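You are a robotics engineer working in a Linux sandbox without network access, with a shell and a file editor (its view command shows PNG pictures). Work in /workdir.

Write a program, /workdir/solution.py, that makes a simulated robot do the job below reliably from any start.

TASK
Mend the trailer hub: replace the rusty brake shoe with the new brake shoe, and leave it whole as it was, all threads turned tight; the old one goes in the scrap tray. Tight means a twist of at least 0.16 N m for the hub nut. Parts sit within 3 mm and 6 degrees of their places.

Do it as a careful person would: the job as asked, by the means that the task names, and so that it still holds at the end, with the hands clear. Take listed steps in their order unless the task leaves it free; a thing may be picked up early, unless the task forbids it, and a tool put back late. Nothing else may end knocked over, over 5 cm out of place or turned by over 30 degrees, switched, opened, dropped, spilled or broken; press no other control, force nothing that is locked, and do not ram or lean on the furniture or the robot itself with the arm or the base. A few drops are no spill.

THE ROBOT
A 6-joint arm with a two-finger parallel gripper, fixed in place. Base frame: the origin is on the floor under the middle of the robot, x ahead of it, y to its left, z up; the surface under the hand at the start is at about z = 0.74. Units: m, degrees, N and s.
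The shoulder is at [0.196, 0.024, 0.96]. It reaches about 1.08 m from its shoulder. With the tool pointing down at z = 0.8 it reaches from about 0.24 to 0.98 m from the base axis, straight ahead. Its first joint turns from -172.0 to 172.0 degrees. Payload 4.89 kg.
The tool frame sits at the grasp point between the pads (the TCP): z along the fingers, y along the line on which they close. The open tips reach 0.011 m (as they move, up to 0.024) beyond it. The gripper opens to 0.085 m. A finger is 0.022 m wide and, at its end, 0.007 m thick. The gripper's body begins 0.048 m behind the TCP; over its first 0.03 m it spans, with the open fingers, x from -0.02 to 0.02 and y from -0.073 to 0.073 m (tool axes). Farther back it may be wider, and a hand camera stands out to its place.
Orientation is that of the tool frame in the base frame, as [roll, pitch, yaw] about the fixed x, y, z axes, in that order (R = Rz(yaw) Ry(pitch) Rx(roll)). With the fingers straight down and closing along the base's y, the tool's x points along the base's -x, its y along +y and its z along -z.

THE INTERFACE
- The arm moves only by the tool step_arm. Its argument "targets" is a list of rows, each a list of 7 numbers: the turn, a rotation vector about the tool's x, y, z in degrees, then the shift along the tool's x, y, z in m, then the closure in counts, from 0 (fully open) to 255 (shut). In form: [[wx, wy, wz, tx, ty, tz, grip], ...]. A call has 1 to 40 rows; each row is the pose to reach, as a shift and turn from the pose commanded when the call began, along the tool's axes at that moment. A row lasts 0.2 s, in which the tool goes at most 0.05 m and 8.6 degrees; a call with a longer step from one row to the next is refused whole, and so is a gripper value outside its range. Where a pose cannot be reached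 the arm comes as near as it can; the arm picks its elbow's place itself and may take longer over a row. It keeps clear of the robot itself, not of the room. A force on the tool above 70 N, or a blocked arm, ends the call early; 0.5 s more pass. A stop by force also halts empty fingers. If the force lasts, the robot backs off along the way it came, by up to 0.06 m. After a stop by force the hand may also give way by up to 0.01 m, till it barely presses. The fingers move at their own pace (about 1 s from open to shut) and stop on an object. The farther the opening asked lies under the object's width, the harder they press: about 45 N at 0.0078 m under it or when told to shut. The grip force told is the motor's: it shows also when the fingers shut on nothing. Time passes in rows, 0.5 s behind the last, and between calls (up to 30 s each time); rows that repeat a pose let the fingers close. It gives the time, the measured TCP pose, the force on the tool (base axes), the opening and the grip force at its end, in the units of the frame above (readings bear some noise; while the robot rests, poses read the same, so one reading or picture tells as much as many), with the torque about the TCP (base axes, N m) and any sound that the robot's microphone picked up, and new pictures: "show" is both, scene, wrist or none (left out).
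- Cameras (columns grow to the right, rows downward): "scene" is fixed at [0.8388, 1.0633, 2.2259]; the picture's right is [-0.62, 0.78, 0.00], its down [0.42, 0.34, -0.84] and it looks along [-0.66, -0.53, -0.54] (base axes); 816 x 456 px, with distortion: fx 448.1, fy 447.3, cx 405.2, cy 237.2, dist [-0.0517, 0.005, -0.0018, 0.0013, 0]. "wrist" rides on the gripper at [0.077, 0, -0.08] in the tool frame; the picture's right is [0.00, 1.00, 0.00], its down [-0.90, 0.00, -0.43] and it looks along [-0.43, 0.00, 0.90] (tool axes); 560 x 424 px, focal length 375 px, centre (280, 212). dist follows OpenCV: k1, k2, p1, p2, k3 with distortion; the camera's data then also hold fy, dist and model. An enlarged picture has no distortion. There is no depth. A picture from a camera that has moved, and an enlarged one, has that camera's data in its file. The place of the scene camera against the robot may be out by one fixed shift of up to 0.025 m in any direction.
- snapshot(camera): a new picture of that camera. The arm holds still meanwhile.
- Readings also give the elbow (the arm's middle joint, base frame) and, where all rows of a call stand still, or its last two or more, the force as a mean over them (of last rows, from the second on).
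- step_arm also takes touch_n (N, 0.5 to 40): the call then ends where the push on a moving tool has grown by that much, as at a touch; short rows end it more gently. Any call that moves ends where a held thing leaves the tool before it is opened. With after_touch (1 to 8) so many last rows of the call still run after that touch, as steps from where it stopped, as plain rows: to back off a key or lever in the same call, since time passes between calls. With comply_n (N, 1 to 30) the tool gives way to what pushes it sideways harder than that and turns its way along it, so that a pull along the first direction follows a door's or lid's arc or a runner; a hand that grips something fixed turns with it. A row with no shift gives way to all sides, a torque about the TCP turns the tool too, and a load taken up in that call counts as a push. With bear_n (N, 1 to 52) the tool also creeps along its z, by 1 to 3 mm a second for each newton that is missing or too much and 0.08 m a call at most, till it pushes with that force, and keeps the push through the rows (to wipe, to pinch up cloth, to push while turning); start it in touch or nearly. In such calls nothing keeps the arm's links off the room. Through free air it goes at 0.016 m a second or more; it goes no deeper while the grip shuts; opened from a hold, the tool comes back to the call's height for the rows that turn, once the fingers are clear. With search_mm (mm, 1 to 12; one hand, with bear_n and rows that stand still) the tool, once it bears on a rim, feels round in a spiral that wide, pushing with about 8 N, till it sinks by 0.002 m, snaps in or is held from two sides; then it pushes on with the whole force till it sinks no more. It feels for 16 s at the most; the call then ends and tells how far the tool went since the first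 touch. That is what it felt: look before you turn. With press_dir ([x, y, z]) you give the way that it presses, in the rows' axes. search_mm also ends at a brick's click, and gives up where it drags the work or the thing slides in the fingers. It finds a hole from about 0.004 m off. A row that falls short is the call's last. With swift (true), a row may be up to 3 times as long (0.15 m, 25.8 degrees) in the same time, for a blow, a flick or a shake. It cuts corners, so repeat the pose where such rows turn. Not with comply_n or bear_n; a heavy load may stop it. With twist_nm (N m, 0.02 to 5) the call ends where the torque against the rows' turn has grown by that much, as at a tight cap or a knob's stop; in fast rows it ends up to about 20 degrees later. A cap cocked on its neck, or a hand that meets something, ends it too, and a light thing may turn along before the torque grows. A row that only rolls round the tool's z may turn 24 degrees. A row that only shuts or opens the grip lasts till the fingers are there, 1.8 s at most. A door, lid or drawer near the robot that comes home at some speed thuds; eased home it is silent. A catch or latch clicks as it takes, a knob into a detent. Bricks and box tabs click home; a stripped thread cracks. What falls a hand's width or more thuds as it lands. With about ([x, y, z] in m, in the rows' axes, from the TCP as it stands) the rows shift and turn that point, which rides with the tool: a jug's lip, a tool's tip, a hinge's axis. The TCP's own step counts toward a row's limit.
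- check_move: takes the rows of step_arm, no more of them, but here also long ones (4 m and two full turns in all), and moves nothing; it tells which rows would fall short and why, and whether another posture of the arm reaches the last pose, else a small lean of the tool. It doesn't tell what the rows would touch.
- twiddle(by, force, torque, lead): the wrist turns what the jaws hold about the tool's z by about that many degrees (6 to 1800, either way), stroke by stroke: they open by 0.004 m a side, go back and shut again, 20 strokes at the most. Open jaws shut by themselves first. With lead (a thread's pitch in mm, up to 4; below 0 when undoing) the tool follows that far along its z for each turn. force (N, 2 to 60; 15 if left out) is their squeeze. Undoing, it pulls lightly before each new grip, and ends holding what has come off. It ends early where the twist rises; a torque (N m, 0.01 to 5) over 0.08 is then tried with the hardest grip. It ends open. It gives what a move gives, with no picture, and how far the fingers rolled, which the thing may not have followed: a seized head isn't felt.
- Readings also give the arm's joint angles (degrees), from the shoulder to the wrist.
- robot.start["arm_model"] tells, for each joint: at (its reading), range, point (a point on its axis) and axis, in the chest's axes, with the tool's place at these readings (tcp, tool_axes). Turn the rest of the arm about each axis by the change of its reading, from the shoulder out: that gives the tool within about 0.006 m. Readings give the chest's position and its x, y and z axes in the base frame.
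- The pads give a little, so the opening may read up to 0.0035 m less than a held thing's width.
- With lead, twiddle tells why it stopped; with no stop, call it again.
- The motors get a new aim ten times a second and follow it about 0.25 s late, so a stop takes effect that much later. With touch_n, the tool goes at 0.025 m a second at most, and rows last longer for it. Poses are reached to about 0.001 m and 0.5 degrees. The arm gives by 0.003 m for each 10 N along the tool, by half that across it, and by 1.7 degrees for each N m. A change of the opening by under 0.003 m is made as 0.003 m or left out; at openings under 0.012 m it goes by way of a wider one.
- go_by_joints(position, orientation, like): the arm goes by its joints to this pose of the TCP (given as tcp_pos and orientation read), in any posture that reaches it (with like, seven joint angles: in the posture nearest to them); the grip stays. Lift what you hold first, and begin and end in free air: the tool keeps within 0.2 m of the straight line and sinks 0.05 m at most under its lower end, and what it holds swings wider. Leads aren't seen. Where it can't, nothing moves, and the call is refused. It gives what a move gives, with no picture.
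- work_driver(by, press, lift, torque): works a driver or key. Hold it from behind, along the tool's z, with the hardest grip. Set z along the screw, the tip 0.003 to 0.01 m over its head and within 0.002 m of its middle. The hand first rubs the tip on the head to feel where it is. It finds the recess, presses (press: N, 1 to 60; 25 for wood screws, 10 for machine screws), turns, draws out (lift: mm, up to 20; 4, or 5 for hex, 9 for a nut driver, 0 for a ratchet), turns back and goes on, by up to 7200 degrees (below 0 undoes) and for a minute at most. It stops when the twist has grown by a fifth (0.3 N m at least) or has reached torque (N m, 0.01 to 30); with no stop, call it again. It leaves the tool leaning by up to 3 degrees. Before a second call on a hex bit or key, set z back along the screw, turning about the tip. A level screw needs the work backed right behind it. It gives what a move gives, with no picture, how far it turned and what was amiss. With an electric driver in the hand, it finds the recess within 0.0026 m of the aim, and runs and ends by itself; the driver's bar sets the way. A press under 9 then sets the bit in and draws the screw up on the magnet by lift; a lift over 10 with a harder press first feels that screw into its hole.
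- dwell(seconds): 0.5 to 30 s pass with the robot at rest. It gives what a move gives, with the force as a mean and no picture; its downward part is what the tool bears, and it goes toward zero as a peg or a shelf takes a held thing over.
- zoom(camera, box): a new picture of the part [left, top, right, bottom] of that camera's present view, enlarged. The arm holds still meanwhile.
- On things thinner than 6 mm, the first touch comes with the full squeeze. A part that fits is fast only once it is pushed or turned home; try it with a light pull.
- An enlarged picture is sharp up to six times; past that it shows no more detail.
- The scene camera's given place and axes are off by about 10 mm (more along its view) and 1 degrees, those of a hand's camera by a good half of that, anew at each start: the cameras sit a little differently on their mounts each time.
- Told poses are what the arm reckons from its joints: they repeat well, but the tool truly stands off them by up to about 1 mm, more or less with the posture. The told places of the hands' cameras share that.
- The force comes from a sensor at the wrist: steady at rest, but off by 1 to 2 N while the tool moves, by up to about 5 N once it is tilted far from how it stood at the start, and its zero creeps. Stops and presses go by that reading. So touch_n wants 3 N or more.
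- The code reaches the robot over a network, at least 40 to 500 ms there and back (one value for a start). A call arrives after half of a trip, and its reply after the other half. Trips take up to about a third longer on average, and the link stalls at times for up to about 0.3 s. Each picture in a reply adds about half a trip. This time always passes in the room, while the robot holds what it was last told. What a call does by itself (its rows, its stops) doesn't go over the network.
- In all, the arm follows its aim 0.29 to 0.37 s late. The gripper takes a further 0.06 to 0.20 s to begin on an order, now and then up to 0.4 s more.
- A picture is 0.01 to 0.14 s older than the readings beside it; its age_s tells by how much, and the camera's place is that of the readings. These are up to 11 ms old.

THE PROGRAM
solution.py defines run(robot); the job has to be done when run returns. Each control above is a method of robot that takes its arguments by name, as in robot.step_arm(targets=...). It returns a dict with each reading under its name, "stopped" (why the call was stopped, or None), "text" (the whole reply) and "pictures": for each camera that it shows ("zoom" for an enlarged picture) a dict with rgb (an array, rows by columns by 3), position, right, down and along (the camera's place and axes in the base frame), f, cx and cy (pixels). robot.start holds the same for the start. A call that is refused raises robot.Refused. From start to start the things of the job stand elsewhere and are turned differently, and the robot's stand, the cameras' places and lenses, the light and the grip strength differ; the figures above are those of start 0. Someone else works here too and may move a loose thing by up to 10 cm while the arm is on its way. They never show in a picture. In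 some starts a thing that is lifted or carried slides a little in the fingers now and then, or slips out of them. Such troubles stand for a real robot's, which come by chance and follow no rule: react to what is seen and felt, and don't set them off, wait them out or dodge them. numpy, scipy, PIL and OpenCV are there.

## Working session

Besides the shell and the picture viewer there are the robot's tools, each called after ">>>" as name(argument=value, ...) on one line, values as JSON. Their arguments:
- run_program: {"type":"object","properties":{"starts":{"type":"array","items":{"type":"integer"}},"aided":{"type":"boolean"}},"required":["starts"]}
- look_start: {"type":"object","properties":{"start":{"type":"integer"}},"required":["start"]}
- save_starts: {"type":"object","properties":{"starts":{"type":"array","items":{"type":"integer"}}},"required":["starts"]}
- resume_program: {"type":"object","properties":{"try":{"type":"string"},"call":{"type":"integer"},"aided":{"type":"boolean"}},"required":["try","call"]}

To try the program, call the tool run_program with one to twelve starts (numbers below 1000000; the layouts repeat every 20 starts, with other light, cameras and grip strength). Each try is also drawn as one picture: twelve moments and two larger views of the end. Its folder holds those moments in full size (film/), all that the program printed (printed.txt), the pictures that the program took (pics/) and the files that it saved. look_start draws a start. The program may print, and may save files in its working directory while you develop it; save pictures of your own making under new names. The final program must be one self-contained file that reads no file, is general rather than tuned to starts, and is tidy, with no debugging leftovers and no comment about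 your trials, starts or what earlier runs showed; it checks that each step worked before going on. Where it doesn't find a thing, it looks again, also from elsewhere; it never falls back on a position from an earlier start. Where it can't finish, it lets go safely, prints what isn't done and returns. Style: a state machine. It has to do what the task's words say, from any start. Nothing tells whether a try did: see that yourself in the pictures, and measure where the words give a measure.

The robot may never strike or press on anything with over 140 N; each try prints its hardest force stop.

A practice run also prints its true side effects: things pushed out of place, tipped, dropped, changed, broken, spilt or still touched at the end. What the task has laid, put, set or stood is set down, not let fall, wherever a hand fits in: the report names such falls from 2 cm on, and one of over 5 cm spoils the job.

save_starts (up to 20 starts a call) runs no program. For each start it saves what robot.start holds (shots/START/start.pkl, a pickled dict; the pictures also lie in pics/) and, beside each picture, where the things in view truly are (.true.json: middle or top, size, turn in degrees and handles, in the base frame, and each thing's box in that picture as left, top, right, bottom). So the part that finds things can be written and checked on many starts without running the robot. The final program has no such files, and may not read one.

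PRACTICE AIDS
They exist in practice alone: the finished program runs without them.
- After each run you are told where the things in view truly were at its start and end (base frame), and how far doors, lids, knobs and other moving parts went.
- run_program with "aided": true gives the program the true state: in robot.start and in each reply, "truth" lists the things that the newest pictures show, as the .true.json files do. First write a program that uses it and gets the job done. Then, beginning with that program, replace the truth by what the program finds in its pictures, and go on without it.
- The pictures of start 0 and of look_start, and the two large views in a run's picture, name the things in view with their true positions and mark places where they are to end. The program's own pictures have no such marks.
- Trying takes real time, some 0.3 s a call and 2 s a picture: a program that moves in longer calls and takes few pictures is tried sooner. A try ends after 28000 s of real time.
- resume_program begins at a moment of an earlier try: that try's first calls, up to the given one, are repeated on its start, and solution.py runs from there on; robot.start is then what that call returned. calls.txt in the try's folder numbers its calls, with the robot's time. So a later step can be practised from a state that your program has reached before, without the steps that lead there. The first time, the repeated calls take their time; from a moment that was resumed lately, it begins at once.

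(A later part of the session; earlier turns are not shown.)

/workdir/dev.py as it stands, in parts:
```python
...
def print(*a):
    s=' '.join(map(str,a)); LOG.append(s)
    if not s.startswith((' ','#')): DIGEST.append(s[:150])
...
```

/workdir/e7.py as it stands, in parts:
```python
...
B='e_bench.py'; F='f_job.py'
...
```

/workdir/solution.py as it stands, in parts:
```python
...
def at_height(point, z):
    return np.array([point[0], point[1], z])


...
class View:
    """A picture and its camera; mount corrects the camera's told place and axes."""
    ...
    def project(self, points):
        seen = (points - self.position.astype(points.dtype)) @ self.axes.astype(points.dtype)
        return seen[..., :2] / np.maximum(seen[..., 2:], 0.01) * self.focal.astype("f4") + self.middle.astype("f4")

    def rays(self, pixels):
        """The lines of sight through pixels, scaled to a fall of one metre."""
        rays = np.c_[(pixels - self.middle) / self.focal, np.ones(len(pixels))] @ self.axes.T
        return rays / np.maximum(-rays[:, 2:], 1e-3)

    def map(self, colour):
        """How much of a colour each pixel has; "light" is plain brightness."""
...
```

```bash
cd /workdir && md5sum solution.py final_058.py && wc -l solution.py && ls runs | tail -15 && ls runs/059_start334 runs/059_start334/pics | head -150
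```

```text
c991bbc735fc809fe91fce471fe7dfa1  solution.py
c991bbc735fc809fe91fce471fe7dfa1  final_058.py
1834 solution.py
057_start3
057_start9
058_start11
059_start334
059_start335
059_start336
059_start337
059_start338
059_start339
059_start340
059_start341
059_start342
059_start343
059_start344
059_start345
runs/059_start334:
calls.txt
film
film.png
pics
printed.txt
solution.py

runs/059_start334/pics:
000_scene.json
000_scene.png
000_wrist.json
000_wrist.png
003_wrist.json
003_wrist.png
006_wrist.json
006_wrist.png
009_wrist.json
009_wrist.png
013_wrist.json
013_wrist.png
016_wrist.json
016_wrist.png
020_wrist.json
020_wrist.png
023_wrist.json
023_wrist.png
027_wrist.json
027_wrist.png
030_wrist.json
030_wrist.png
038_wrist.json
038_wrist.png
041_wrist.json
041_wrist.png
045_wrist.json
045_wrist.png
062_wrist.json
062_wrist.png
066_wrist.json
066_wrist.png
118_wrist.json
118_wrist.png
122_wrist.json
122_wrist.png
136_wrist.json
136_wrist.png
139_wrist.json
139_wrist.png
155_wrist.json
155_wrist.png
158_wrist.json
158_wrist.png
173_wrist.json
173_wrist.png
176_wrist.json
176_wrist.png
180_wrist.json
180_wrist.png
183_wrist.json
183_wrist.png
198_wrist.json
198_wrist.png
201_wrist.json
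201_wrist.png
215_wrist.json
215_wrist.png
218_wrist.json
218_wrist.png
234_wrist.json
234_wrist.png
237_wrist.json
237_wrist.png
252_wrist.json
252_wrist.png
255_wrist.json
255_wrist.png
258_wrist.json
258_wrist.png
262_wrist.json
262_wrist.png
280_wrist.json
280_wrist.png
283_wrist.json
283_wrist.png
288_wrist.json
288_wrist.png
291_wrist.json
291_wrist.png
305_wrist.json
305_wrist.png
311_wrist.json
311_wrist.png
314_wrist.json
314_wrist.png
319_wrist.json
319_wrist.png
321_wrist.json
321_wrist.png
331_wrist.json
331_wrist.png
337_wrist.json
337_wrist.png
341_wrist.json
341_wrist.png
346_wrist.json
346_wrist.png
348_wrist.json
348_wrist.png
357_wrist.json
357_wrist.png
364_wrist.json
364_wrist.png
367_wrist.json
367_wrist.png
372_wrist.json
372_wrist.png
374_wrist.json
374_wrist.png
381_wrist.json
381_wrist.png
388_wrist.json
388_wrist.png
391_wrist.json
391_wrist.png
396_wrist.json
396_wrist.png
398_wrist.json
398_wrist.png
405_wrist.json
405_wrist.png
416_wrist.json
416_wrist.png
419_wrist.json
419_wrist.png
422_wrist.json
422_wrist.png
425_wrist.json
425_wrist.png
430_wrist.json
430_wrist.png
432_wrist.json
432_wrist.png
440_wrist.json
440_wrist.png
446_wrist.json
446_wrist.png
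449_wrist.json
449_wrist.png
454_wrist.json
```

```bash
cd /workdir && cat inner.py; cat runs/059_start334/printed.txt; sed -n 380,560p runs/059_start334/calls.txt | cut -c1-200
```

```text
import sys
from u0 import *
# the last look at the open brake, and at the tightened nut
A=[];B=[]
for run in sorted(glob.glob('runs/'+sys.argv[1])):
    for pat,L,z,r in(('LOCATE_steady-cap',A,.05,.098),('LOCATE_hub-nut',B,.13,.04)):
        F=sorted(glob.glob(f'{run}/v*{pat}.pkl'))
        if not F: continue
        v=loadf(F[-1]); c=v.hub.point([0,0,z]); q=v.project(c); s=r*v.focal[0]/np.linalg.norm(v.position-c); n=380 if L is A else 126
        M=np.array([[n/2/s,0,n/2-q[0]*n/2/s],[0,n/2/s,n/2-q[1]*n/2/s]]); im=cv2.warpAffine(v.picture['rgb'][:,:,::-1],M,(n,n),flags=cv2.INTER_CUBIC)
        cv2.putText(im,run[-3:],(4,16),0,.55,(0,255,255),1,16); L.append(im)
while len(A)%4: A.append(A[0]*0)
top=np.vstack([np.hstack(A[i:i+4]) for i in range(0,len(A),4)]); b=np.hstack(B); b=np.pad(b,((0,0),(0,top.shape[1]-b.shape[1]),(0,0)))
cv2.imwrite('m.png',np.vstack([top,b]))
The hub has its new shoe and is whole again; the rusty shoe is in the scrap tray.
380 520.0 s snapshot
381 520.2 s check_move
382 523.7 s step_arm
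383 523.7 s snapshot
384 524.0 s check_move
385 524.1 s check_move
386 524.2 s check_move
387 526.8 s step_arm
388 526.9 s snapshot
389 529.5 s step_arm
390 529.6 s snapshot
391 530.2 s check_move
392 531.2 s step_arm
393 532.8 s step_arm
394 534.8 s step_arm
395 536.0 s step_arm
396 539.2 s step_arm
397 539.3 s snapshot
398 540.3 s step_arm
399 547.7 s step_arm
400 549.5 s step_arm
401 549.5 s check_move
402 550.7 s step_arm
403 550.8 s snapshot
404 551.0 s check_move
405 553.6 s step_arm
406 553.7 s snapshot
407 554.1 s check_move
408 554.3 s check_move
409 554.4 s check_move
410 557.0 s step_arm
411 557.0 s snapshot
412 559.7 s step_arm
413 559.8 s snapshot
414 560.5 s check_move
415 562.0 s step_arm
416 563.8 s step_arm
417 565.6 s step_arm
418 566.6 s step_arm
419 569.5 s step_arm
420 569.5 s snapshot
421 570.5 s step_arm
422 574.0 s step_arm
423 575.5 s step_arm
424 576.9 s step_arm
425 578.7 s step_arm
426 580.5 s step_arm
427 582.5 s step_arm
428 583.5 s step_arm
429 584.7 s step_arm
430 584.7 s check_move
431 586.5 s step_arm
432 586.6 s snapshot
433 586.8 s check_move
434 589.0 s step_arm
435 589.1 s snapshot
436 589.5 s check_move
437 589.7 s check_move
438 589.8 s check_move
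439 592.4 s step_arm
440 592.4 s snapshot
441 595.3 s step_arm
442 595.4 s snapshot
443 596.2 s check_move
444 598.0 s step_arm
445 599.7 s step_arm
446 601.1 s step_arm
447 602.1 s step_arm
448 605.2 s step_arm
449 605.2 s snapshot
450 606.2 s step_arm
451 609.2 s step_arm
452 610.9 s step_arm
453 610.9 s check_move
454 612.7 s step_arm
455 612.8 s snapshot
456 613.0 s check_move
457 615.2 s step_arm
458 615.3 s snapshot
459 615.5 s check_move
460 615.7 s check_move
461 615.7 s check_move
462 618.6 s step_arm
463 618.6 s snapshot
464 621.7 s step_arm
465 621.7 s snapshot
466 622.3 s check_move
467 624.1 s step_arm
468 626.1 s step_arm
469 627.4 s step_arm
470 628.4 s step_arm
471 631.2 s step_arm
472 631.3 s snapshot
473 632.3 s step_arm
474 634.5 s step_arm
475 700.9 s twiddle
476 748.0 s twiddle
477 749.4 s step_arm
478 749.5 s check_move
479 751.3 s step_arm
480 751.4 s snapshot
481 751.5 s check_move
482 754.6 s step_arm
483 754.6 s snapshot
484 755.2 s check_move
485 755.4 s check_move
486 755.5 s check_move
487 758.1 s step_arm
488 758.1 s snapshot
489 760.8 s step_arm
490 760.9 s snapshot
491 761.6 s check_move
492 763.0 s step_arm
493 765.5 s step_arm
494 767.5 s step_arm
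495 768.5 s step_arm
496 771.8 s step_arm
497 771.8 s snapshot
498 772.7 s step_arm
499 776.5 s step_arm
500 778.1 s step_arm
501 779.9 s step_arm
502 781.9 s step_arm
503 783.7 s step_arm
504 785.1 s step_arm
505 785.2 s check_move
506 787.2 s step_arm
507 787.3 s snapshot
508 789.5 s step_arm
```

```bash
cd /workdir && sed -n 1,420p solution.py
```

```text
"""Replaces the rusty brake shoe of a trailer hub and puts the hub together again.

The wrist camera finds every part by fitting its outline to the pictures. A state
machine takes the parts in turn, and looks at each again after it has moved it.
"""
from dataclasses import dataclass, replace
from enum import Enum, auto
from functools import lru_cache
from itertools import chain, islice, product

import cv2
import numpy as np
from scipy.optimize import least_squares
from scipy.spatial.distance import cdist
from scipy.spatial.transform import Rotation

UP = np.array([0.0, 0.0, 1.0])
LEVEL = np.eye(3)


class Trouble(Exception):
    """A step did not work; the part has to be looked at again."""


class GiveUp(Exception):
    """The job cannot be finished."""


# ---------------------------------------------------------------- geometry

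def wrap(angle, period=360.0):
    return (angle + period / 2) % period - period / 2


def polar(radius, angle, z=0.0):
    return np.array([radius * np.cos(np.radians(angle)), radius * np.sin(np.radians(angle)), z])


def heading(vector):
    return float(np.degrees(np.arctan2(vector[1], vector[0])))


def span(a, b):
    """Level distance between points."""
    return np.linalg.norm((np.asarray(a) - b)[..., :2], axis=-1)


def at_height(point, z):
    return np.array([point[0], point[1], z])


def turn(axis, angle):
    return Rotation.from_euler(axis, angle, degrees=True).as_matrix()


@lru_cache
def down(yaw, lean=0.0, roll=0.0):
    """Fingers down, the camera on the side of yaw; lean swings the fingertips to that side, roll across it."""
    return turn("z", yaw) @ turn("x", 180 + roll) @ turn("y", lean)


def astride(line):
    """Fingers that close along a line, as nearly down as that allows."""
    fingers = line * line[2] - UP
    fingers /= np.linalg.norm(fingers)
    return np.column_stack([np.cross(line, fingers), line, fingers])


def yaw_of(axes):
    """The side on which the camera stands, for these tool axes."""
    return heading(axes[:, 1]) + 90


@dataclass
class Pose:
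    """Where a thing is; match is the share of its outline that the pictures bear out, and score how strongly."""
    centre: np.ndarray
    axes: np.ndarray
    match: float = 0.0
    score: float = 0.0

    @property
    def merit(self):
        return self.match * self.score

    @property
    def yaw(self):
        return heading(self.axes[:, 0])

    @property
    def tilt(self):
        return float(np.degrees(np.arccos(np.clip(self.axes[2, 2], -1, 1))))

    def point(self, local):
        return self.centre + np.asarray(local) @ self.axes.T

    def local(self, point):
        return (point - self.centre) @ self.axes

    def carry(self, local):
        return Pose(self.point(local.centre), self.axes @ local.axes)

    def relate(self, pose):
        return Pose(self.local(pose.centre), self.axes.T @ pose.axes)

    def shifted(self, shift):
        return Pose(self.centre + shift, self.axes)

    def is_near(self, pose):
        """Whether two poses differ by little but their height."""
        angle = Rotation.from_matrix(self.axes.T @ pose.axes).magnitude()
        return span(self.centre, pose.centre) < 0.008 and angle < 0.15


def upright(centre, yaw=0.0):
    return Pose(np.array(centre, float), turn("z", yaw))


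# ---------------------------------------------------------------- pictures

# The hues at which a colour begins, is full, fades and ends.
HUES = {"red": (-16, -5, 5, 16), "rust": (5, 12, 18, 25), "warm": (-6, 18, 60, 80), "gold": (29, 41, 72, 90),
        "green": (96, 119, 143, 166), "blue": (194, 211, 227, 244)}


class View:
    """A picture and its camera; mount corrects the camera's told place and axes."""

    def __init__(self, picture, mount=np.zeros(6)):
        self.picture = picture
        self.focal = np.array([picture["f"], picture.get("fy", picture["f"])])
        self.middle = np.array([picture["cx"], picture["cy"]]) - 0.5
        self.maps = {}
        self.remount(mount)

    def remount(self, mount):
        told = np.array([self.picture[name] for name in ("right", "down", "along")]).T
        self.position = self.picture["position"] + told @ mount[:3]
        self.axes = told @ Rotation.from_rotvec(mount[3:]).as_matrix()

    def project(self, points):
        seen = (points - self.position.astype(points.dtype)) @ self.axes.astype(points.dtype)
        return seen[..., :2] / np.maximum(seen[..., 2:], 0.01) * self.focal.astype("f4") + self.middle.astype("f4")

    def rays(self, pixels):
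        """The lines of sight through pixels, scaled to a fall of one metre."""
        rays = np.c_[(pixels - self.middle) / self.focal, np.ones(len(pixels))] @ self.axes.T
        return rays / np.maximum(-rays[:, 2:], 1e-3)

    def map(self, colour):
        """How much of a colour each pixel has; "light" is plain brightness."""
        if not self.maps:
            rgb = cv2.GaussianBlur(self.picture["rgb"].astype("f4") / 255, (0, 0), 0.6)
            most, least = rgb.max(2), rgb.min(2)
            greys = rgb[(most - least < 0.3 * most) & (most > 0.15) & (most < 0.9)]
            if len(greys) > 1000:
                rgb /= np.median(greys / greys.mean(1, keepdims=True), axis=0)
            self.maps = {"light": rgb.mean(2), "chroma": rgb.max(2) - rgb.min(2),
                         "hue": cv2.cvtColor(rgb, cv2.COLOR_RGB2HSV)[..., 0]}
        if colour not in self.maps:
            self.maps[colour] = self.derive(colour)
        return self.maps[colour]

    def derive(self, colour):
        light = self.map("light")
        if colour == "dark":
            return 0.5 * np.clip(1 - light / np.median(light), 0, 1)
        if colour == "speckle":
            corners = np.sqrt(np.maximum(cv2.cornerMinEigenVal(light, 7), 0))
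            return cv2.medianBlur(np.uint8(np.minimum(900 * corners, 100)), 15) / np.float32(255)
        if colour == "brass":
            return 2 * self.map("gold") + light
        if colour == "copper":
            return np.clip(10 * self.map("warm") - 0.5, 0, 1) * light
        return self.maps["chroma"] * np.interp(self.maps["hue"], HUES[colour], (0, 1, 1, 0), period=360).astype("f4")

    def sample(self, colour, points):
        """The colour's amount at a table of points; NaN outside the picture."""
        pixels = np.ascontiguousarray(self.project(points), "f4")
        return cv2.remap(self.map(colour), pixels, None, cv2.INTER_LINEAR, borderValue=np.nan)


# An outline is a table of edge samples: the point, the way in which the colour
# falls off, the normals of the two faces that meet there, and whether it shows
# only as a silhouette.

def edges(points, outward, face, other=None, silhouette=False):
    columns = np.broadcast_arrays(points, outward, face, face if other is None else other)
    return np.c_[np.hstack(columns), np.full(len(points), silhouette)].astype("f4")


def spokes(count, first=0.0, last=360.0):
    return np.array([polar(1, first + (last - first) * (k + 0.5) / count) for k in range(count)])


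def ring(radius, z, count, arc=(0, 360), hole=False, centre=0):
    """A circle on a face that looks up."""
    way = spokes(count, *arc)
    return edges(way * radius + z * UP + centre, -way if hole else way, UP)


def hexagon(across, z, silhouette=False):
    """The upper edges of a six-sided prism, with a flat towards x."""
    points = np.array([[across / 2, y, z] for y in np.linspace(-0.245, 0.245, 6) * across])
    side = edges(points, [0.7, 0, 0.7], UP, [1, 0, 0], True) if silhouette else edges(points, [1, 0, 0], UP)
    return np.vstack([moved(side, turn("z", angle)) for angle in range(0, 360, 60)])


def cylinder(radius, length, count, levels, ends=True):
    """The silhouette of a cylinder about z."""
    way = spokes(count)
    before, after = way @ turn("z", 180 / count), way @ turn("z", -180 / count)
    parts = [edges(way * radius + z * UP, way, before, after, True)
             for z in (np.arange(levels) + 0.5) / levels * length - length / 2]
    for end in (UP, -UP) if ends else ():
        parts.append(edges(way * radius + end * length / 2, (way + end) / np.sqrt(2), end, way, True))
    return np.vstack(parts)


def moved(outline, axes, shift=0):
    result = outline.copy()
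    result[:, :12] = (outline[:, :12].reshape(-1, 3) @ axes.T).reshape(-1, 12)
    result[:, :3] += shift
    return result


def both_faces(*outlines):
    top = np.vstack(outlines)
    return np.vstack([top, moved(top, turn("x", 180))])


@dataclass
class Look:
    """How a thing shows in a picture."""
    colour: str
    outline: np.ndarray
    anchor: tuple = (0, 0, 0)   # the middle of a spot that gives it away
    blob: float = 0.012         # the size of that spot
    grain: float = 0.002        # the size of its least feature
    draws: int = 12             # poses to try at each spot


def rate(view, look, centres, axes, probe):
    """Score and match of an outline at many poses, by the fall of colour across its edges."""
    outline, centres, axes = look.outline, np.asarray(centres, "f4"), np.asarray(axes, "f4")
    rays = np.einsum("...j,...jk->...k", view.position.astype("f4") - centres, axes)
    first, second = (rays @ outline[:, k:k + 3].T > (outline[:, :3] * outline[:, k:k + 3]).sum(1) for k in (6, 9))
    live = np.where(outline[:, 12] > 0, first ^ second, first & second)
    used = live.any(0)
    if not used.any():
        return np.zeros(len(centres)), np.zeros(len(centres))
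    live, outline = live[:, used], outline[used]
    inner, outer = (view.sample(look.colour, centres[:, None] + points @ axes.swapaxes(-1, -2))
                    for points in (outline[:, :3] + side * outline[:, 3:6] for side in (-probe, probe)))
    fall = np.nan_to_num(inner - outer) * live
    count = np.maximum(live.sum(1), 0.15 * len(look.outline))
    return (fall / np.sqrt(abs(fall) + 0.03)).sum(1) / count, (fall > 0.035).sum(1) / count


def fit(views, look, pose, shift=0.002, rise=0.0, spin=0.0, tilt=0.0, rounds=16):
    """Refines a pose by the cross-entropy method; the spreads say what may change."""
    random = np.random.default_rng(1)
    ray = views[-1].position - pose.centre
    ways = np.array([[1, 0, 0], [0, 1, 0], ray / ray[2]])
    spread = np.r_[shift, shift, rise, np.radians([tilt, tilt, spin])]
    fine = 1.1 * np.linalg.norm(ray) / views[-1].focal[0]

    def judge(steps, probe):
        steps = steps * spread
        centres = pose.centre + steps[:, :3] @ ways
        axes = Rotation.from_rotvec(steps[:, 3:]).as_matrix() @ pose.axes
        score, match = np.mean([rate(view, look, centres, axes, probe) for view in views], axis=0)
        return centres, axes, match, score

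    mean, cover = np.zeros(6), np.eye(6)
    for probe in np.geomspace(max(fine, min(shift, 0.0015)), fine, rounds):
        steps = mean + random.standard_normal((160, 6)) @ np.linalg.cholesky(cover).T
        steps[0] = mean
        best = steps[np.argsort(0.002 * (steps ** 2).sum(1) - judge(steps, float(probe))[3])[:20]]
        cover = 0.3 * cover + 0.7 * (best - mean).T @ (best - mean) / len(best) + 1e-6 * np.eye(6)
        mean = best.mean(0)
    return Pose(*(value[0] for value in judge(mean[None], float(fine))))


def triangulate(views, look, pose, source):
    """Slides a pose along its line of sight in the source view, to where all the views bear it out best."""
    ray = source.position - pose.centre
    centres = pose.centre + np.outer(np.linspace(-0.04, 0.04, 41), ray / ray[2])
    scores = sum(rate(view, look, centres, pose.axes, look.grain)[0] for view in views)
    return Pose(centres[scores.argmax()], pose.axes)


def bright_rays(view, look, level):
    """Lines of sight to the spots that stand out in a colour, the strongest first."""
    scale = view.focal[0] * -view.axes[2, 2] / (view.position[2] - level)
    amount, stride = view.map(look.colour), max(1, round(look.grain * scale))
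    spots, surroundings = (cv2.GaussianBlur(amount, (0, 0), k * look.blob * scale) for k in (1, 2.5))
    blobs = (spots - surroundings)[::stride, ::stride]
    order = np.argsort(-blobs, axis=None)[:20000]
    order = order[blobs.flat[order] > 0.003]
    return view.rays(np.column_stack(np.unravel_index(order, blobs.shape)[::-1]) * stride)


def search(view, part, levels, possible):
    """The likeliest poses of a part in a picture, lying or leaning on one of the levels.

    Many poses are drawn at random; the best of each neighbourhood are bred for some rounds.
    """
    random, poses = np.random.default_rng(2), []

    def turned(axes, spread):
        return Rotation.from_rotvec(random.standard_normal((len(axes), 3)) * spread, degrees=True).as_matrix() @ axes

    def judge(look, anchors, axes):
        return np.concatenate([rate(view, look, anchors[k:k + 4000] - axes[k:k + 4000] @ look.anchor,
                                    axes[k:k + 4000], 0.7 * look.grain)[0] for k in range(0, len(axes), 4000)])

    for rank, (rest, height) in enumerate(part.rests):
        look, drawn = part.look_at(rest), []
        rays = bright_rays(view, look, levels[0])
        for level in levels:
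            fall = view.position[2] - level - height
            usable = rays[possible(view.position + rays * (fall - rest[2] @ look.anchor), level)][:2000]
            count = look.draws * len(usable) // (3 if rank else 1)
            if count:
                axes = Rotation.from_rotvec(np.outer(random.uniform(0, 2 * np.pi, count), UP)).as_matrix() @ rest
                axes = turned(axes, np.outer(random.choice([0, 1, 1], count), [part.leaning, part.leaning, 0]))
                falls = fall + part.depth(rest) - part.depth(axes) - axes[:, 2] @ look.anchor
                anchors = view.position + usable[(random.random(count) ** 2 * len(usable)).astype(int)] * falls[:, None]
                drawn.append((anchors, axes, judge(look, anchors, axes)))
        if not drawn:
            continue
        anchors, axes, scores = map(np.concatenate, zip(*drawn))
        step = min(np.degrees(look.grain / part.radius), 8)
        for size, families in zip(np.linspace(1.5, 0.5, 9), (120, 120, 90, 60, 45, 30, 20, 15, 10)):
            order = np.argsort(-scores)[:3000]
            order = order[np.sort(np.unique(np.round(anchors[order] / (3 * look.grain)), axis=0, return_index=True)[1])]
            anchors, axes = (np.repeat(values[order[:families]], 40, axis=0) for values in (anchors, axes))
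            sizes = np.where(np.arange(len(axes)) % 40, size, 0)[:, None]
            steps, sight = random.standard_normal(anchors.shape) * sizes, view.position - anchors
            anchors += steps * [0.5, 0.5, 0] * look.grain + steps[:, 2:] * sight / sight[:, 2:] * 0.03 * part.radius
            axes = turned(axes, sizes * step)
            scores = judge(look, anchors, axes)
            best = scores.reshape(-1, 40).argmax(1) + np.arange(0, len(axes), 40)
            anchors, axes, scores = anchors[best], axes[best], scores[best]
        poses += [fit([view], look, Pose(anchors[k] - axes[k] @ look.anchor, axes[k]),
                      look.grain / 2, 0.03 * part.radius, 2, 2) for k in np.argsort(-scores)[:3]]
    return sorted(poses, key=lambda pose: -pose.merit)


def calibrate(sightings, guess):
    """The camera's mount and a fixed thing's pose, from (view, point on the thing, pixel)."""
    def misses(values):
        pose = upright([*values[6:8], guess.centre[2]], values[8])
        for view in {view for view, _, _ in sightings}:
            view.remount(values[:6])
        return np.r_[np.ravel([view.project(pose.point(point)) - pixel for view, point, pixel in sightings]),
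                     values[:3] / 0.05, values[3:6] / 0.05]

    found = least_squares(misses, np.r_[np.zeros(6), guess.centre[:2], guess.yaw], loss="soft_l1", f_scale=0.3,
                          x_scale=[0.001] * 3 + [0.005] * 3 + [0.001, 0.001, 1]).x
    return found[:6], upright([*found[6:8], guess.centre[2]], found[8]), float(np.sqrt(np.mean(misses(found) ** 2)))


# ---------------------------------------------------------------- parts

FULL_OPENING = 0.0853
BOLT_HOLES = spokes(4) * 0.05
ON_SIDE = turn("y", 90)
LEANS = [(lean, 0) for lean in (0, *range(-22, -5, 4), *range(6, 67, 6))]   # tilts of the hand: lean and roll
ROLLS = [(0, -44), (0, 44)]


def circles(*rings, arc=(0, 360)):
    """Points on circles about z, each given by its radius and height."""
    return np.array([polar(radius, angle, z) for radius, z in rings for angle in np.linspace(*arc, 25)])


def tip_reach(opening):
    """How far the fingertips stand beyond the TCP at this opening."""
    return 0.024 - 0.935 * (0.05715 - np.sqrt(0.05715 ** 2 - (opening / 2 - 0.005) ** 2))


@dataclass
class Grasp:
    tool: Pose
    width: float
    opening: float
    cost: float = 0.0
    fits: bool = True       # the part can be put on its seat from this grasp
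    lifts: bool = True      # it can be lifted, not just drawn aside

    def leaned(self, lean, ground):
        """The same grasp with the hand swung, and moved so that the fingers' lower corners clear the ground."""
        axes = self.tool.axes @ turn("y", lean)
        tips, slope = self.tool.point(tip_reach(self.width) * UP), abs(axes[2, 0])
        lift = max(0, ground + 0.0015 + 0.011 * slope - tips[2])
        slide = np.clip((lift - 0.0025) / slope, 0, 0.007) * np.sign(lean) * axes[:, 0]
        return pinch(tips + at_height(slide, lift), axes, self.width, self.opening, self.cost + abs(lean) / 10,
                     False, self.lifts)

    def nudged(self, random):
        """The same grasp for a tight place: barely open, and a little shifted and turned."""
        tips = self.tool.point(tip_reach(self.width) * UP + random.uniform([-0.003, 0, -0.001], [0.003, 0, 0]))
        askew = min(0.3, 0.003 / self.width)
        axes = self.tool.axes @ Rotation.from_rotvec(random.uniform(-1, 1, 3) * [askew, 0.25, askew]).as_matrix()
        return pinch(tips, axes, self.width, min(self.opening, self.width + 0.007), self.cost + 2.5, False, self.lifts)


def pinch(point, axes, width, opening, cost=0.0, fits=True, lifts=True):
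    """The grasp whose fingertips close on a point."""
    return Grasp(Pose(point - axes[:, 2] * tip_reach(width), axes), width, opening, cost, fits, lifts)


class Part:
    """A round part, with z along its axis. Subclasses hold the measures of each kind."""
    name = look = side_look = None
    kin = None              # parts of one kin can be mistaken for each other
    home = (0, 0, 0)        # its seat, in the brake's frame
    spot = (0, 0)           # where it waits on the pan, in the hub's frame
```

```bash
cd /workdir && sed -n 420,760p solution.py | grep -n "Look(\|^class\|name" ; cat runs/059_start334/pics/003_wrist.json; ls runs/059_start334/pics/*.png | tail -12; grep -c . runs/059_start334/calls.txt; for s in 334 335 336 337 338 339 340 341 342 343 344 345; do echo == $s; cat runs/059_start$s/printed.txt; done
```

```text
106:class Shaped(Part):
115:class DustCap(Part):
116:    name = "dust cap"
123:    look = Look("light", np.vstack([ring(0.0237, 0.023, 40)] + [
130:    mouth_look = Look("light", moved(np.vstack([ring(0.032, 0.0235, 40), ring(0.0302, 0.0235, 40, hole=True)]),
143:class Nut(Part):
144:    name, kin = "hub nut", "brass"
152:    look = Look("brass", both_faces(hexagon(0.03, 0.008), ring(0.0104, 0.008, 24, hole=True)), 0.008 * UP, draws=30)
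153:    side_look = Look("brass", np.vstack([both_faces(hexagon(0.03, 0.008, True)),
157:class Washer(Part):
158:    name = "thrust washer"
163:    look = Look("copper", both_faces(ring(0.0185, 0.003, 32), ring(0.0106, 0.003, 24, hole=True)))
166:class Bearing(Part):
167:    name = "small bearing"
173:    look = Look("blue", both_faces(ring(0.0198, 0.0065, 32), ring(0.0169, 0.0065, 32, hole=True)),
177:class Drum(Shaped):
179:    name = "brake drum"
186:    look = Look("light", np.vstack([ring(0.0639, 0, 48)]
189:    hole_look = Look("light", ring(0.0056, 0, 24, hole=True))
196:class Hub(Part):
199:    look = Look("light", np.vstack([ring(0.0639, 0, 48), ring(0.0237, 0.065, 24)]), 0.065 * UP, blob=0.015, grain=0.004)
202:class SteadyCap(Part):
203:    name, kin = "steady cap", "cap"
209:    look = Look("green", np.vstack([cylinder(0.0079, 0.0098, 24, 2),
220:class SteadySpring(Part):
221:    name, kin = "steady spring", "brass"
227:    look = Look("gold", cylinder(0.0053, 0.0119, 24, 3), blob=0.005, grain=0.0015)
237:class ReturnSpring(Shaped):
239:    name, kin = "return spring", "red"
249:    look = Look("red", np.vstack([moved(cylinder(0.0049, 0.043, 12, 8), ON_SIDE), spring_end(-1), spring_end(1)]),
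263:        return Look("red", self.look.outline[abs(self.look.outline[:, 0]) > 0.033])
269:            found = max((fit([view], Look("light", ring(0.003, 0, 16, hole=dark)), guess) for dark in (True, False)),
311:class Shoe(Shaped):
313:    name, kin = "new brake shoe", "shoe"
325:    look = Look("light", both_faces(ring(0.0737, 0.0165, 40, (-67, 67), hole=True),
329:    side_look = Look("dark", shoe_band(0.0725, 0.0165, 70), (0.0725, 0, 0), blob=0.01, grain=0.003, draws=90)
330:    lining_look = Look("speckle", shoe_band(0.078, 0.0175, 68), (0.078, 0, 0), blob=0.01, grain=0.004, draws=120)
{"position": [0.4391, -0.1502, 1.2269], "right": [0.368, 0.9298, 0.0032], "down": [0.7358, -0.2933, 0.6104], "along": [0.5684, -0.2223, -0.7921], "f": 375.3, "cx": 280.0, "cy": 212.0, "age_s": 0.021}runs/059_start334/pics/494_wrist.png
runs/059_start334/pics/500_wrist.png
runs/059_start334/pics/503_wrist.png
runs/059_start334/pics/508_wrist.png
runs/059_start334/pics/510_wrist.png
runs/059_start334/pics/518_wrist.png
runs/059_start334/pics/528_wrist.png
runs/059_start334/pics/531_wrist.png
runs/059_start334/pics/536_wrist.png
runs/059_start334/pics/538_wrist.png
runs/059_start334/pics/545_wrist.png
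runs/059_start334/pics/555_wrist.png
508
== 334
The hub has its new shoe and is whole again; the rusty shoe is in the scrap tray.
== 335
take off the steady cap: it has left the fingers
fit the new brake shoe: it has left the fingers
fit the brake drum: it has slid in the fingers
fit the hub nut: it has slid in the fingers
fit the hub nut: it has left the fingers
The hub has its new shoe and is whole again; the rusty shoe is in the scrap tray.
== 336
The hub has its new shoe and is whole again; the rusty shoe is in the scrap tray.
== 337
The hub has its new shoe and is whole again; the rusty shoe is in the scrap tray.
== 338
fit the dust cap: it has slid in the fingers
The hub has its new shoe and is whole again; the rusty shoe is in the scrap tray.
== 339
fit the brake drum: it has slid in the fingers
The hub has its new shoe and is whole again; the rusty shoe is in the scrap tray.
== 340
fit the steady spring: it has slid in the fingers
The hub has its new shoe and is whole again; the rusty shoe is in the scrap tray.
== 341
The hub has its new shoe and is whole again; the rusty shoe is in the scrap tray.
== 342
take off the dust cap: it has left the fingers
fit the dust cap: it has left the fingers
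The hub has its new shoe and is whole again; the rusty shoe is in the scrap tray.
== 343
fit the steady cap: the fingers met something on their way
The hub has its new shoe and is whole again; the rusty shoe is in the scrap tray.
== 344
The hub has its new shoe and is whole again; the rusty shoe is in the scrap tray.
== 345
The hub has its new shoe and is whole again; the rusty shoe is in the scrap tray.
```

```bash
cd /workdir && grep -n "twiddle" -B14 -A22 solution.py | sed -n 1,140p
```

```text
969-        """Opens, and draws back along the fingers."""
970-        self.least_width = None
971-        self.send([(pose, gap) for pose in [self.aim] + self.path([self.aim.point(-back * UP)], self.aim.axes, 0.02)])
972-
973-    def spin(self, angle, lift=0.0, gap=None):
974-        """Sets the opening and rolls the tool, anticlockwise from above."""
975-        count = max(1, int(np.ceil(abs(angle) / 20)))
976-        self.send([(Pose(self.aim.centre + lift * UP * k / count, self.aim.axes @ turn("z", -angle * k / count)),
977-                    self.gap if gap is None else gap) for k in range(count + 1)])
978-
979-    def screw(self, pitch, torque):
980-        """Runs a right-hand thread down and ends open; tells whether the twist rose to the torque."""
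981-        self.least_width = None
982-        for _ in range(4):
983:            self.take(self.robot.twiddle(by=1800, force=20, lead=1000 * pitch, torque=torque))
984-            self.aim, self.gap = self.pose, self.opening
985-            if self.now["stopped"]:
986-                return "rose to the torque" in self.now["stopped"]
987-        return False
988-
989-    def reaches(self, tool, way=()):
990-        """Whether the tool can go along a way and come down to a pose, from higher up the more it leans."""
991-        height = 0.06 + 0.25 * np.hypot(*tool.axes[:2, 2])
992-        return self.can_roll(tool) and self.can_go([*way, tool.centre + height * UP, tool.centre], tool.axes)
993-
994-    def can_go(self, places, axes):
995-        poses = self.path(places, axes, 0.05)
996-        rows = [self.row(pose, self.gap) for pose in poses[::-int(np.ceil(len(poses) / 40))][::-1]]
997-        for before, row in zip(rows, rows[1:]):
998-            if np.linalg.norm(np.subtract(row[:3], before[:3])) > 180:      # the turn has passed half a circle
999-                row[:3] = map(float, np.multiply(row[:3], 1 - 360 / np.linalg.norm(row[:3])))
1000-        return "every row is in reach" in self.robot.check_move(targets=rows)["text"]
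1001-
1002-
1003-# ---------------------------------------------------------------- the bench
1004-
1005-# Whatever stands in the way is a set of posts: x, y, z of the top, and radius.
```

```bash
cd /workdir && cat > inner2.py <<'EOF'
import sys,glob,json,cv2,numpy as np
import solution as S
def load(p):
    d=json.load(open(p[:-4]+'.json')); d={k:(np.array(v) if isinstance(v,list) else v) for k,v in d.items()}
    d['rgb']=cv2.imread(p)[:,:,::-1].copy(); return S.View(d)
def crop(v,c,r,n):
    q=v.project(c); s=r*v.focal[0]/np.linalg.norm(v.position-c)
    M=np.array([[n/2/s,0,n/2-q[0]*n/2/s],[0,n/2/s,n/2-q[1]*n/2/s]]); return cv2.warpAffine(v.picture['rgb'][:,:,::-1].copy(),M,(n,n),flags=cv2.INTER_CUBIC)
A=[];B=[]
for run in sorted(glob.glob('runs/'+sys.argv[1])):
    calls=[l.split()[3] for l in open(run+'/calls.txt') if len(l.split())>3]
    pics=sorted(glob.glob(run+'/pics/*_wrist.png'),key=lambda p:int(p.split('/')[-1].split('_')[0]))[1:]
    snaps=[i for i,c in enumerate(calls) if c=='snapshot']
    tw=max(i for i,c in enumerate(calls) if c=='twiddle')
    k=[j for j,i in enumerate(snaps) if i>tw][0]
    v=load(pics[k])
    g=cv2.GaussianBlur(v.map('gold'),(0,0),14); y,x=np.unravel_index(g.argmax(),g.shape)
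    c=v.position+v.rays(np.array([[x,y]],float))[0]*(v.position[2]-.87)
    im=crop(v,c,.04,126); cv2.putText(im,run[-3:],(4,16),0,.55,(0,255,255),1,16); B.append(im)
    hub=S.at_height(c,.79); best=None
    for j in range(k-1,0,-1):
        w=load(pics[j]); q=w.project(hub)
        if not(120<q[0]<440 and 60<q[1]<370): continue
        if (w.map('red')>.2).sum()>300 and (w.map('green')>.08).sum()>60: best=j; break
    print(run,len(snaps),len(pics),pics[k],pics[best])
    im=crop(w,hub,.098,380); cv2.putText(im,run[-3:],(4,16),0,.55,(0,255,255),1,16); A.append(im)
while len(A)%4: A.append(A[0]*0)
top=np.vstack([np.hstack(A[i:i+4]) for i in range(0,len(A),4)]); b=np.hstack(B); b=np.pad(b,((0,0),(0,top.shape[1]-b.shape[1]),(0,0)))
cv2.imwrite('m.png',np.vstack([top,b]))
EOF
python3 inner2.py '059*'
```

```text
runs/059_start334 87 87 runs/059_start334/pics/528_wrist.png runs/059_start334/pics/422_wrist.png
runs/059_start335 103 103 runs/059_start335/pics/621_wrist.png runs/059_start335/pics/449_wrist.png
runs/059_start336 86 86 runs/059_start336/pics/527_wrist.png runs/059_start336/pics/423_wrist.png
runs/059_start337 87 87 runs/059_start337/pics/539_wrist.png runs/059_start337/pics/433_wrist.png
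runs/059_start338 91 91 runs/059_start338/pics/543_wrist.png runs/059_start338/pics/438_wrist.png
runs/059_start339 98 98 runs/059_start339/pics/588_wrist.png runs/059_start339/pics/460_wrist.png
runs/059_start340 91 91 runs/059_start340/pics/562_wrist.png runs/059_start340/pics/455_wrist.png
runs/059_start341 87 87 runs/059_start341/pics/524_wrist.png runs/059_start341/pics/419_wrist.png
runs/059_start342 102 102 runs/059_start342/pics/562_wrist.png runs/059_start342/pics/457_wrist.png
runs/059_start343 91 91 runs/059_start343/pics/548_wrist.png runs/059_start343/pics/443_wrist.png
runs/059_start344 88 88 runs/059_start344/pics/534_wrist.png runs/059_start344/pics/425_wrist.png
runs/059_start345 87 87 runs/059_start345/pics/534_wrist.png runs/059_start345/pics/428_wrist.png
```

View /workdir/m.png

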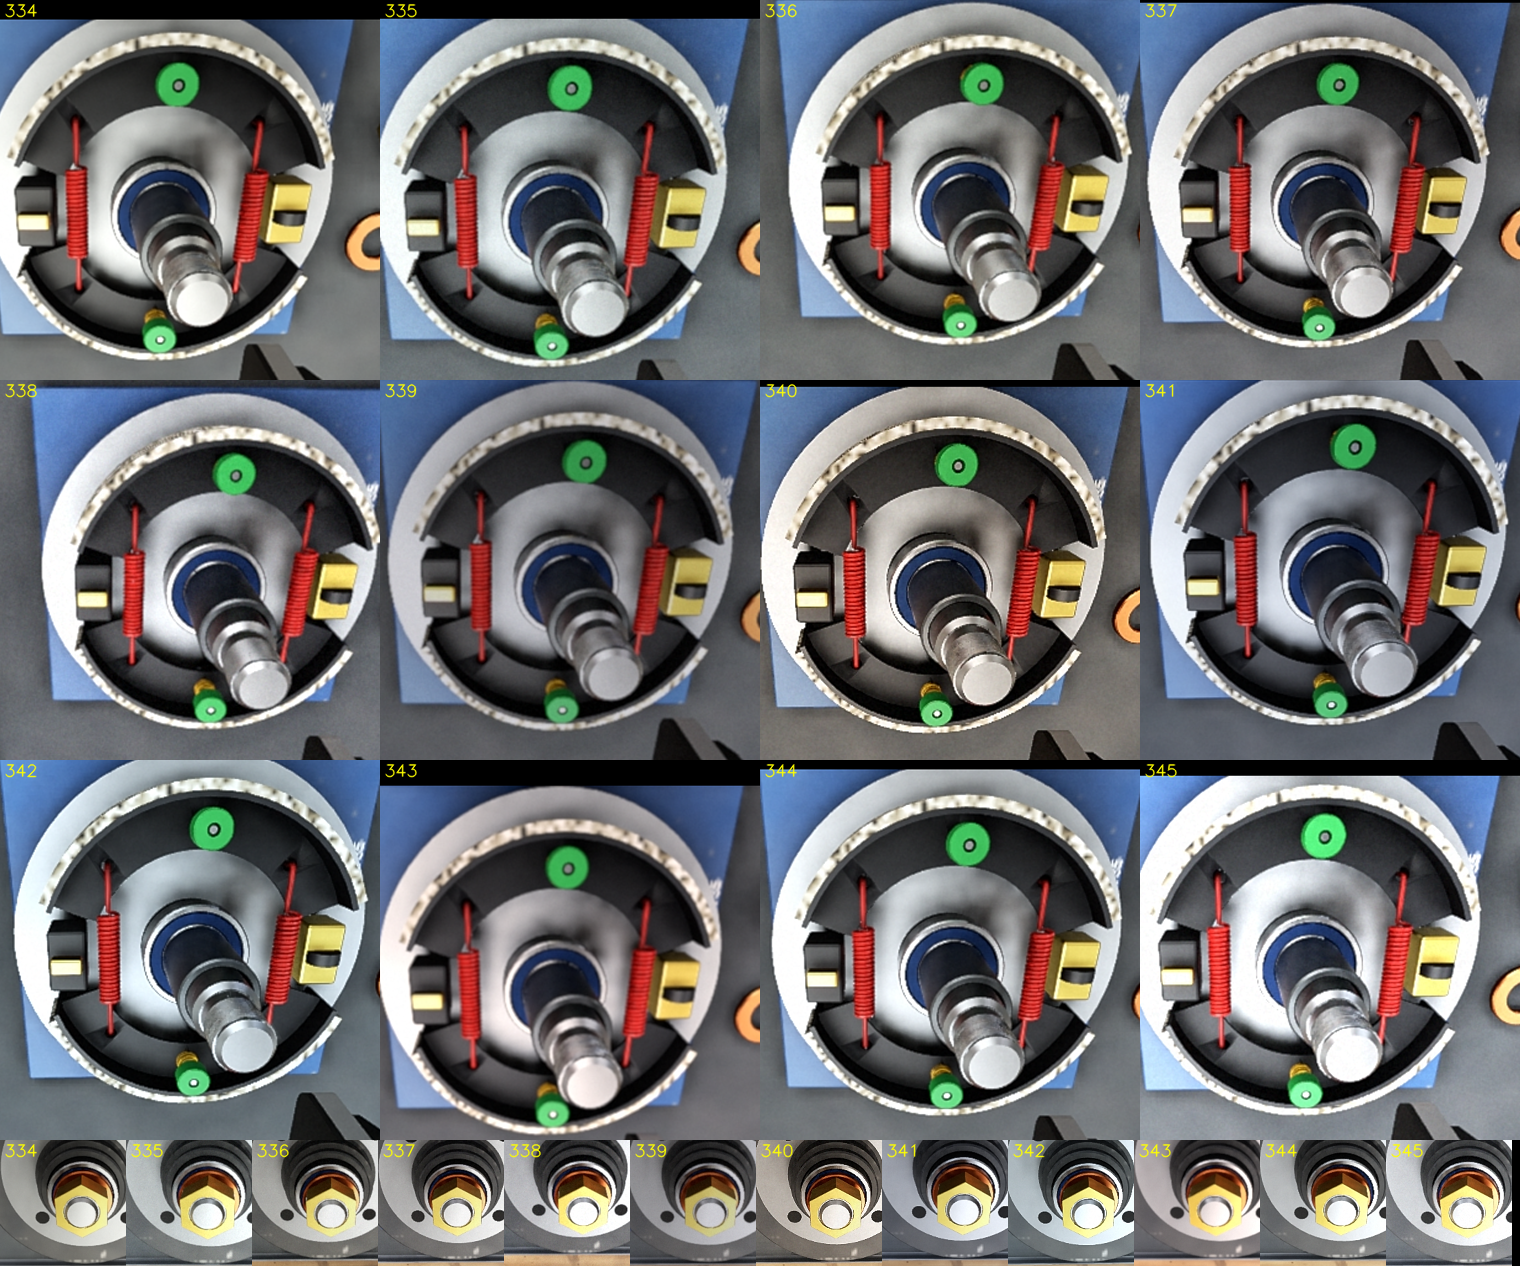

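```bash
cd /workdir && grep -n "screw(" -B3 -A4 solution.py | sed -n 1,70p; grep -n -i "torque" solution.py; md5sum solution.py runs/059_start3*/solution.py | cut -c1-32 | sort | uniq -c; grep -n "truth\|open(\|pickle\|imwrite" solution.py
```

```text
976-        self.send([(Pose(self.aim.centre + lift * UP * k / count, self.aim.axes @ turn("z", -angle * k / count)),
977-                    self.gap if gap is None else gap) for k in range(count + 1)])
978-
979:    def screw(self, pitch, torque):
980-        """Runs a right-hand thread down and ends open; tells whether the twist rose to the torque."""
981-        self.least_width = None
982-        for _ in range(4):
983-            self.take(self.robot.twiddle(by=1800, force=20, lead=1000 * pitch, torque=torque))
--
1622-            return State.LOCATE
1623-        if part.off_seat(part.pose) < 0.006:
1624-            if isinstance(part, Nut):
1625:                self.unscrew()
1626-            elif part.press:
1627-                arm.rise(0.012, pace=0.001)
1628-            height = arm.aim.carry(self.hold).centre[2] - part.seat.centre[2]
1629-            arm.rise(max(part.entry + 0.008 - height, 0.002), pace=0.012)
--
1633-            arm.rise(0.015, pace=0.008)
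1634-        return State.INSERT if self.goal is Goal.FITTED and self.grasp.fits else State.SET_DOWN
1635-
1636:    def unscrew(self):
1637-        """Turns the nut stroke by stroke, till a light pull lifts it."""
1638-        nut, arm = self.part, self.arm
1639-        for _ in range(12):
1640-            back = nut.period * np.floor((arm.roll_limit - 1 - arm.roll) / nut.period)
--
1801-    def tighten(self):
1802-        nut, arm = self.part, self.arm
1803-        tool = self.seat_tool()
1804:        nut.fast = arm.screw(nut.pitch, nut.torque) and arm.pose.centre[2] < tool.centre[2] + 0.0045
1805-        self.let_go(nut.seat, nut.gaze)
1806-        return State.LOCATE
1807-
1808-    def recover(self):
568:    pitch, torque = 0.0015, 0.35
979:    def screw(self, pitch, torque):
980:        """Runs a right-hand thread down and ends open; tells whether the twist rose to the torque."""
983:            self.take(self.robot.twiddle(by=1800, force=20, lead=1000 * pitch, torque=torque))
986:                return "rose to the torque" in self.now["stopped"]
1804:        nut.fast = arm.screw(nut.pitch, nut.torque) and arm.pose.centre[2] < tool.centre[2] + 0.0045
     13 c991bbc735fc809fe91fce471fe7dfa1
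```

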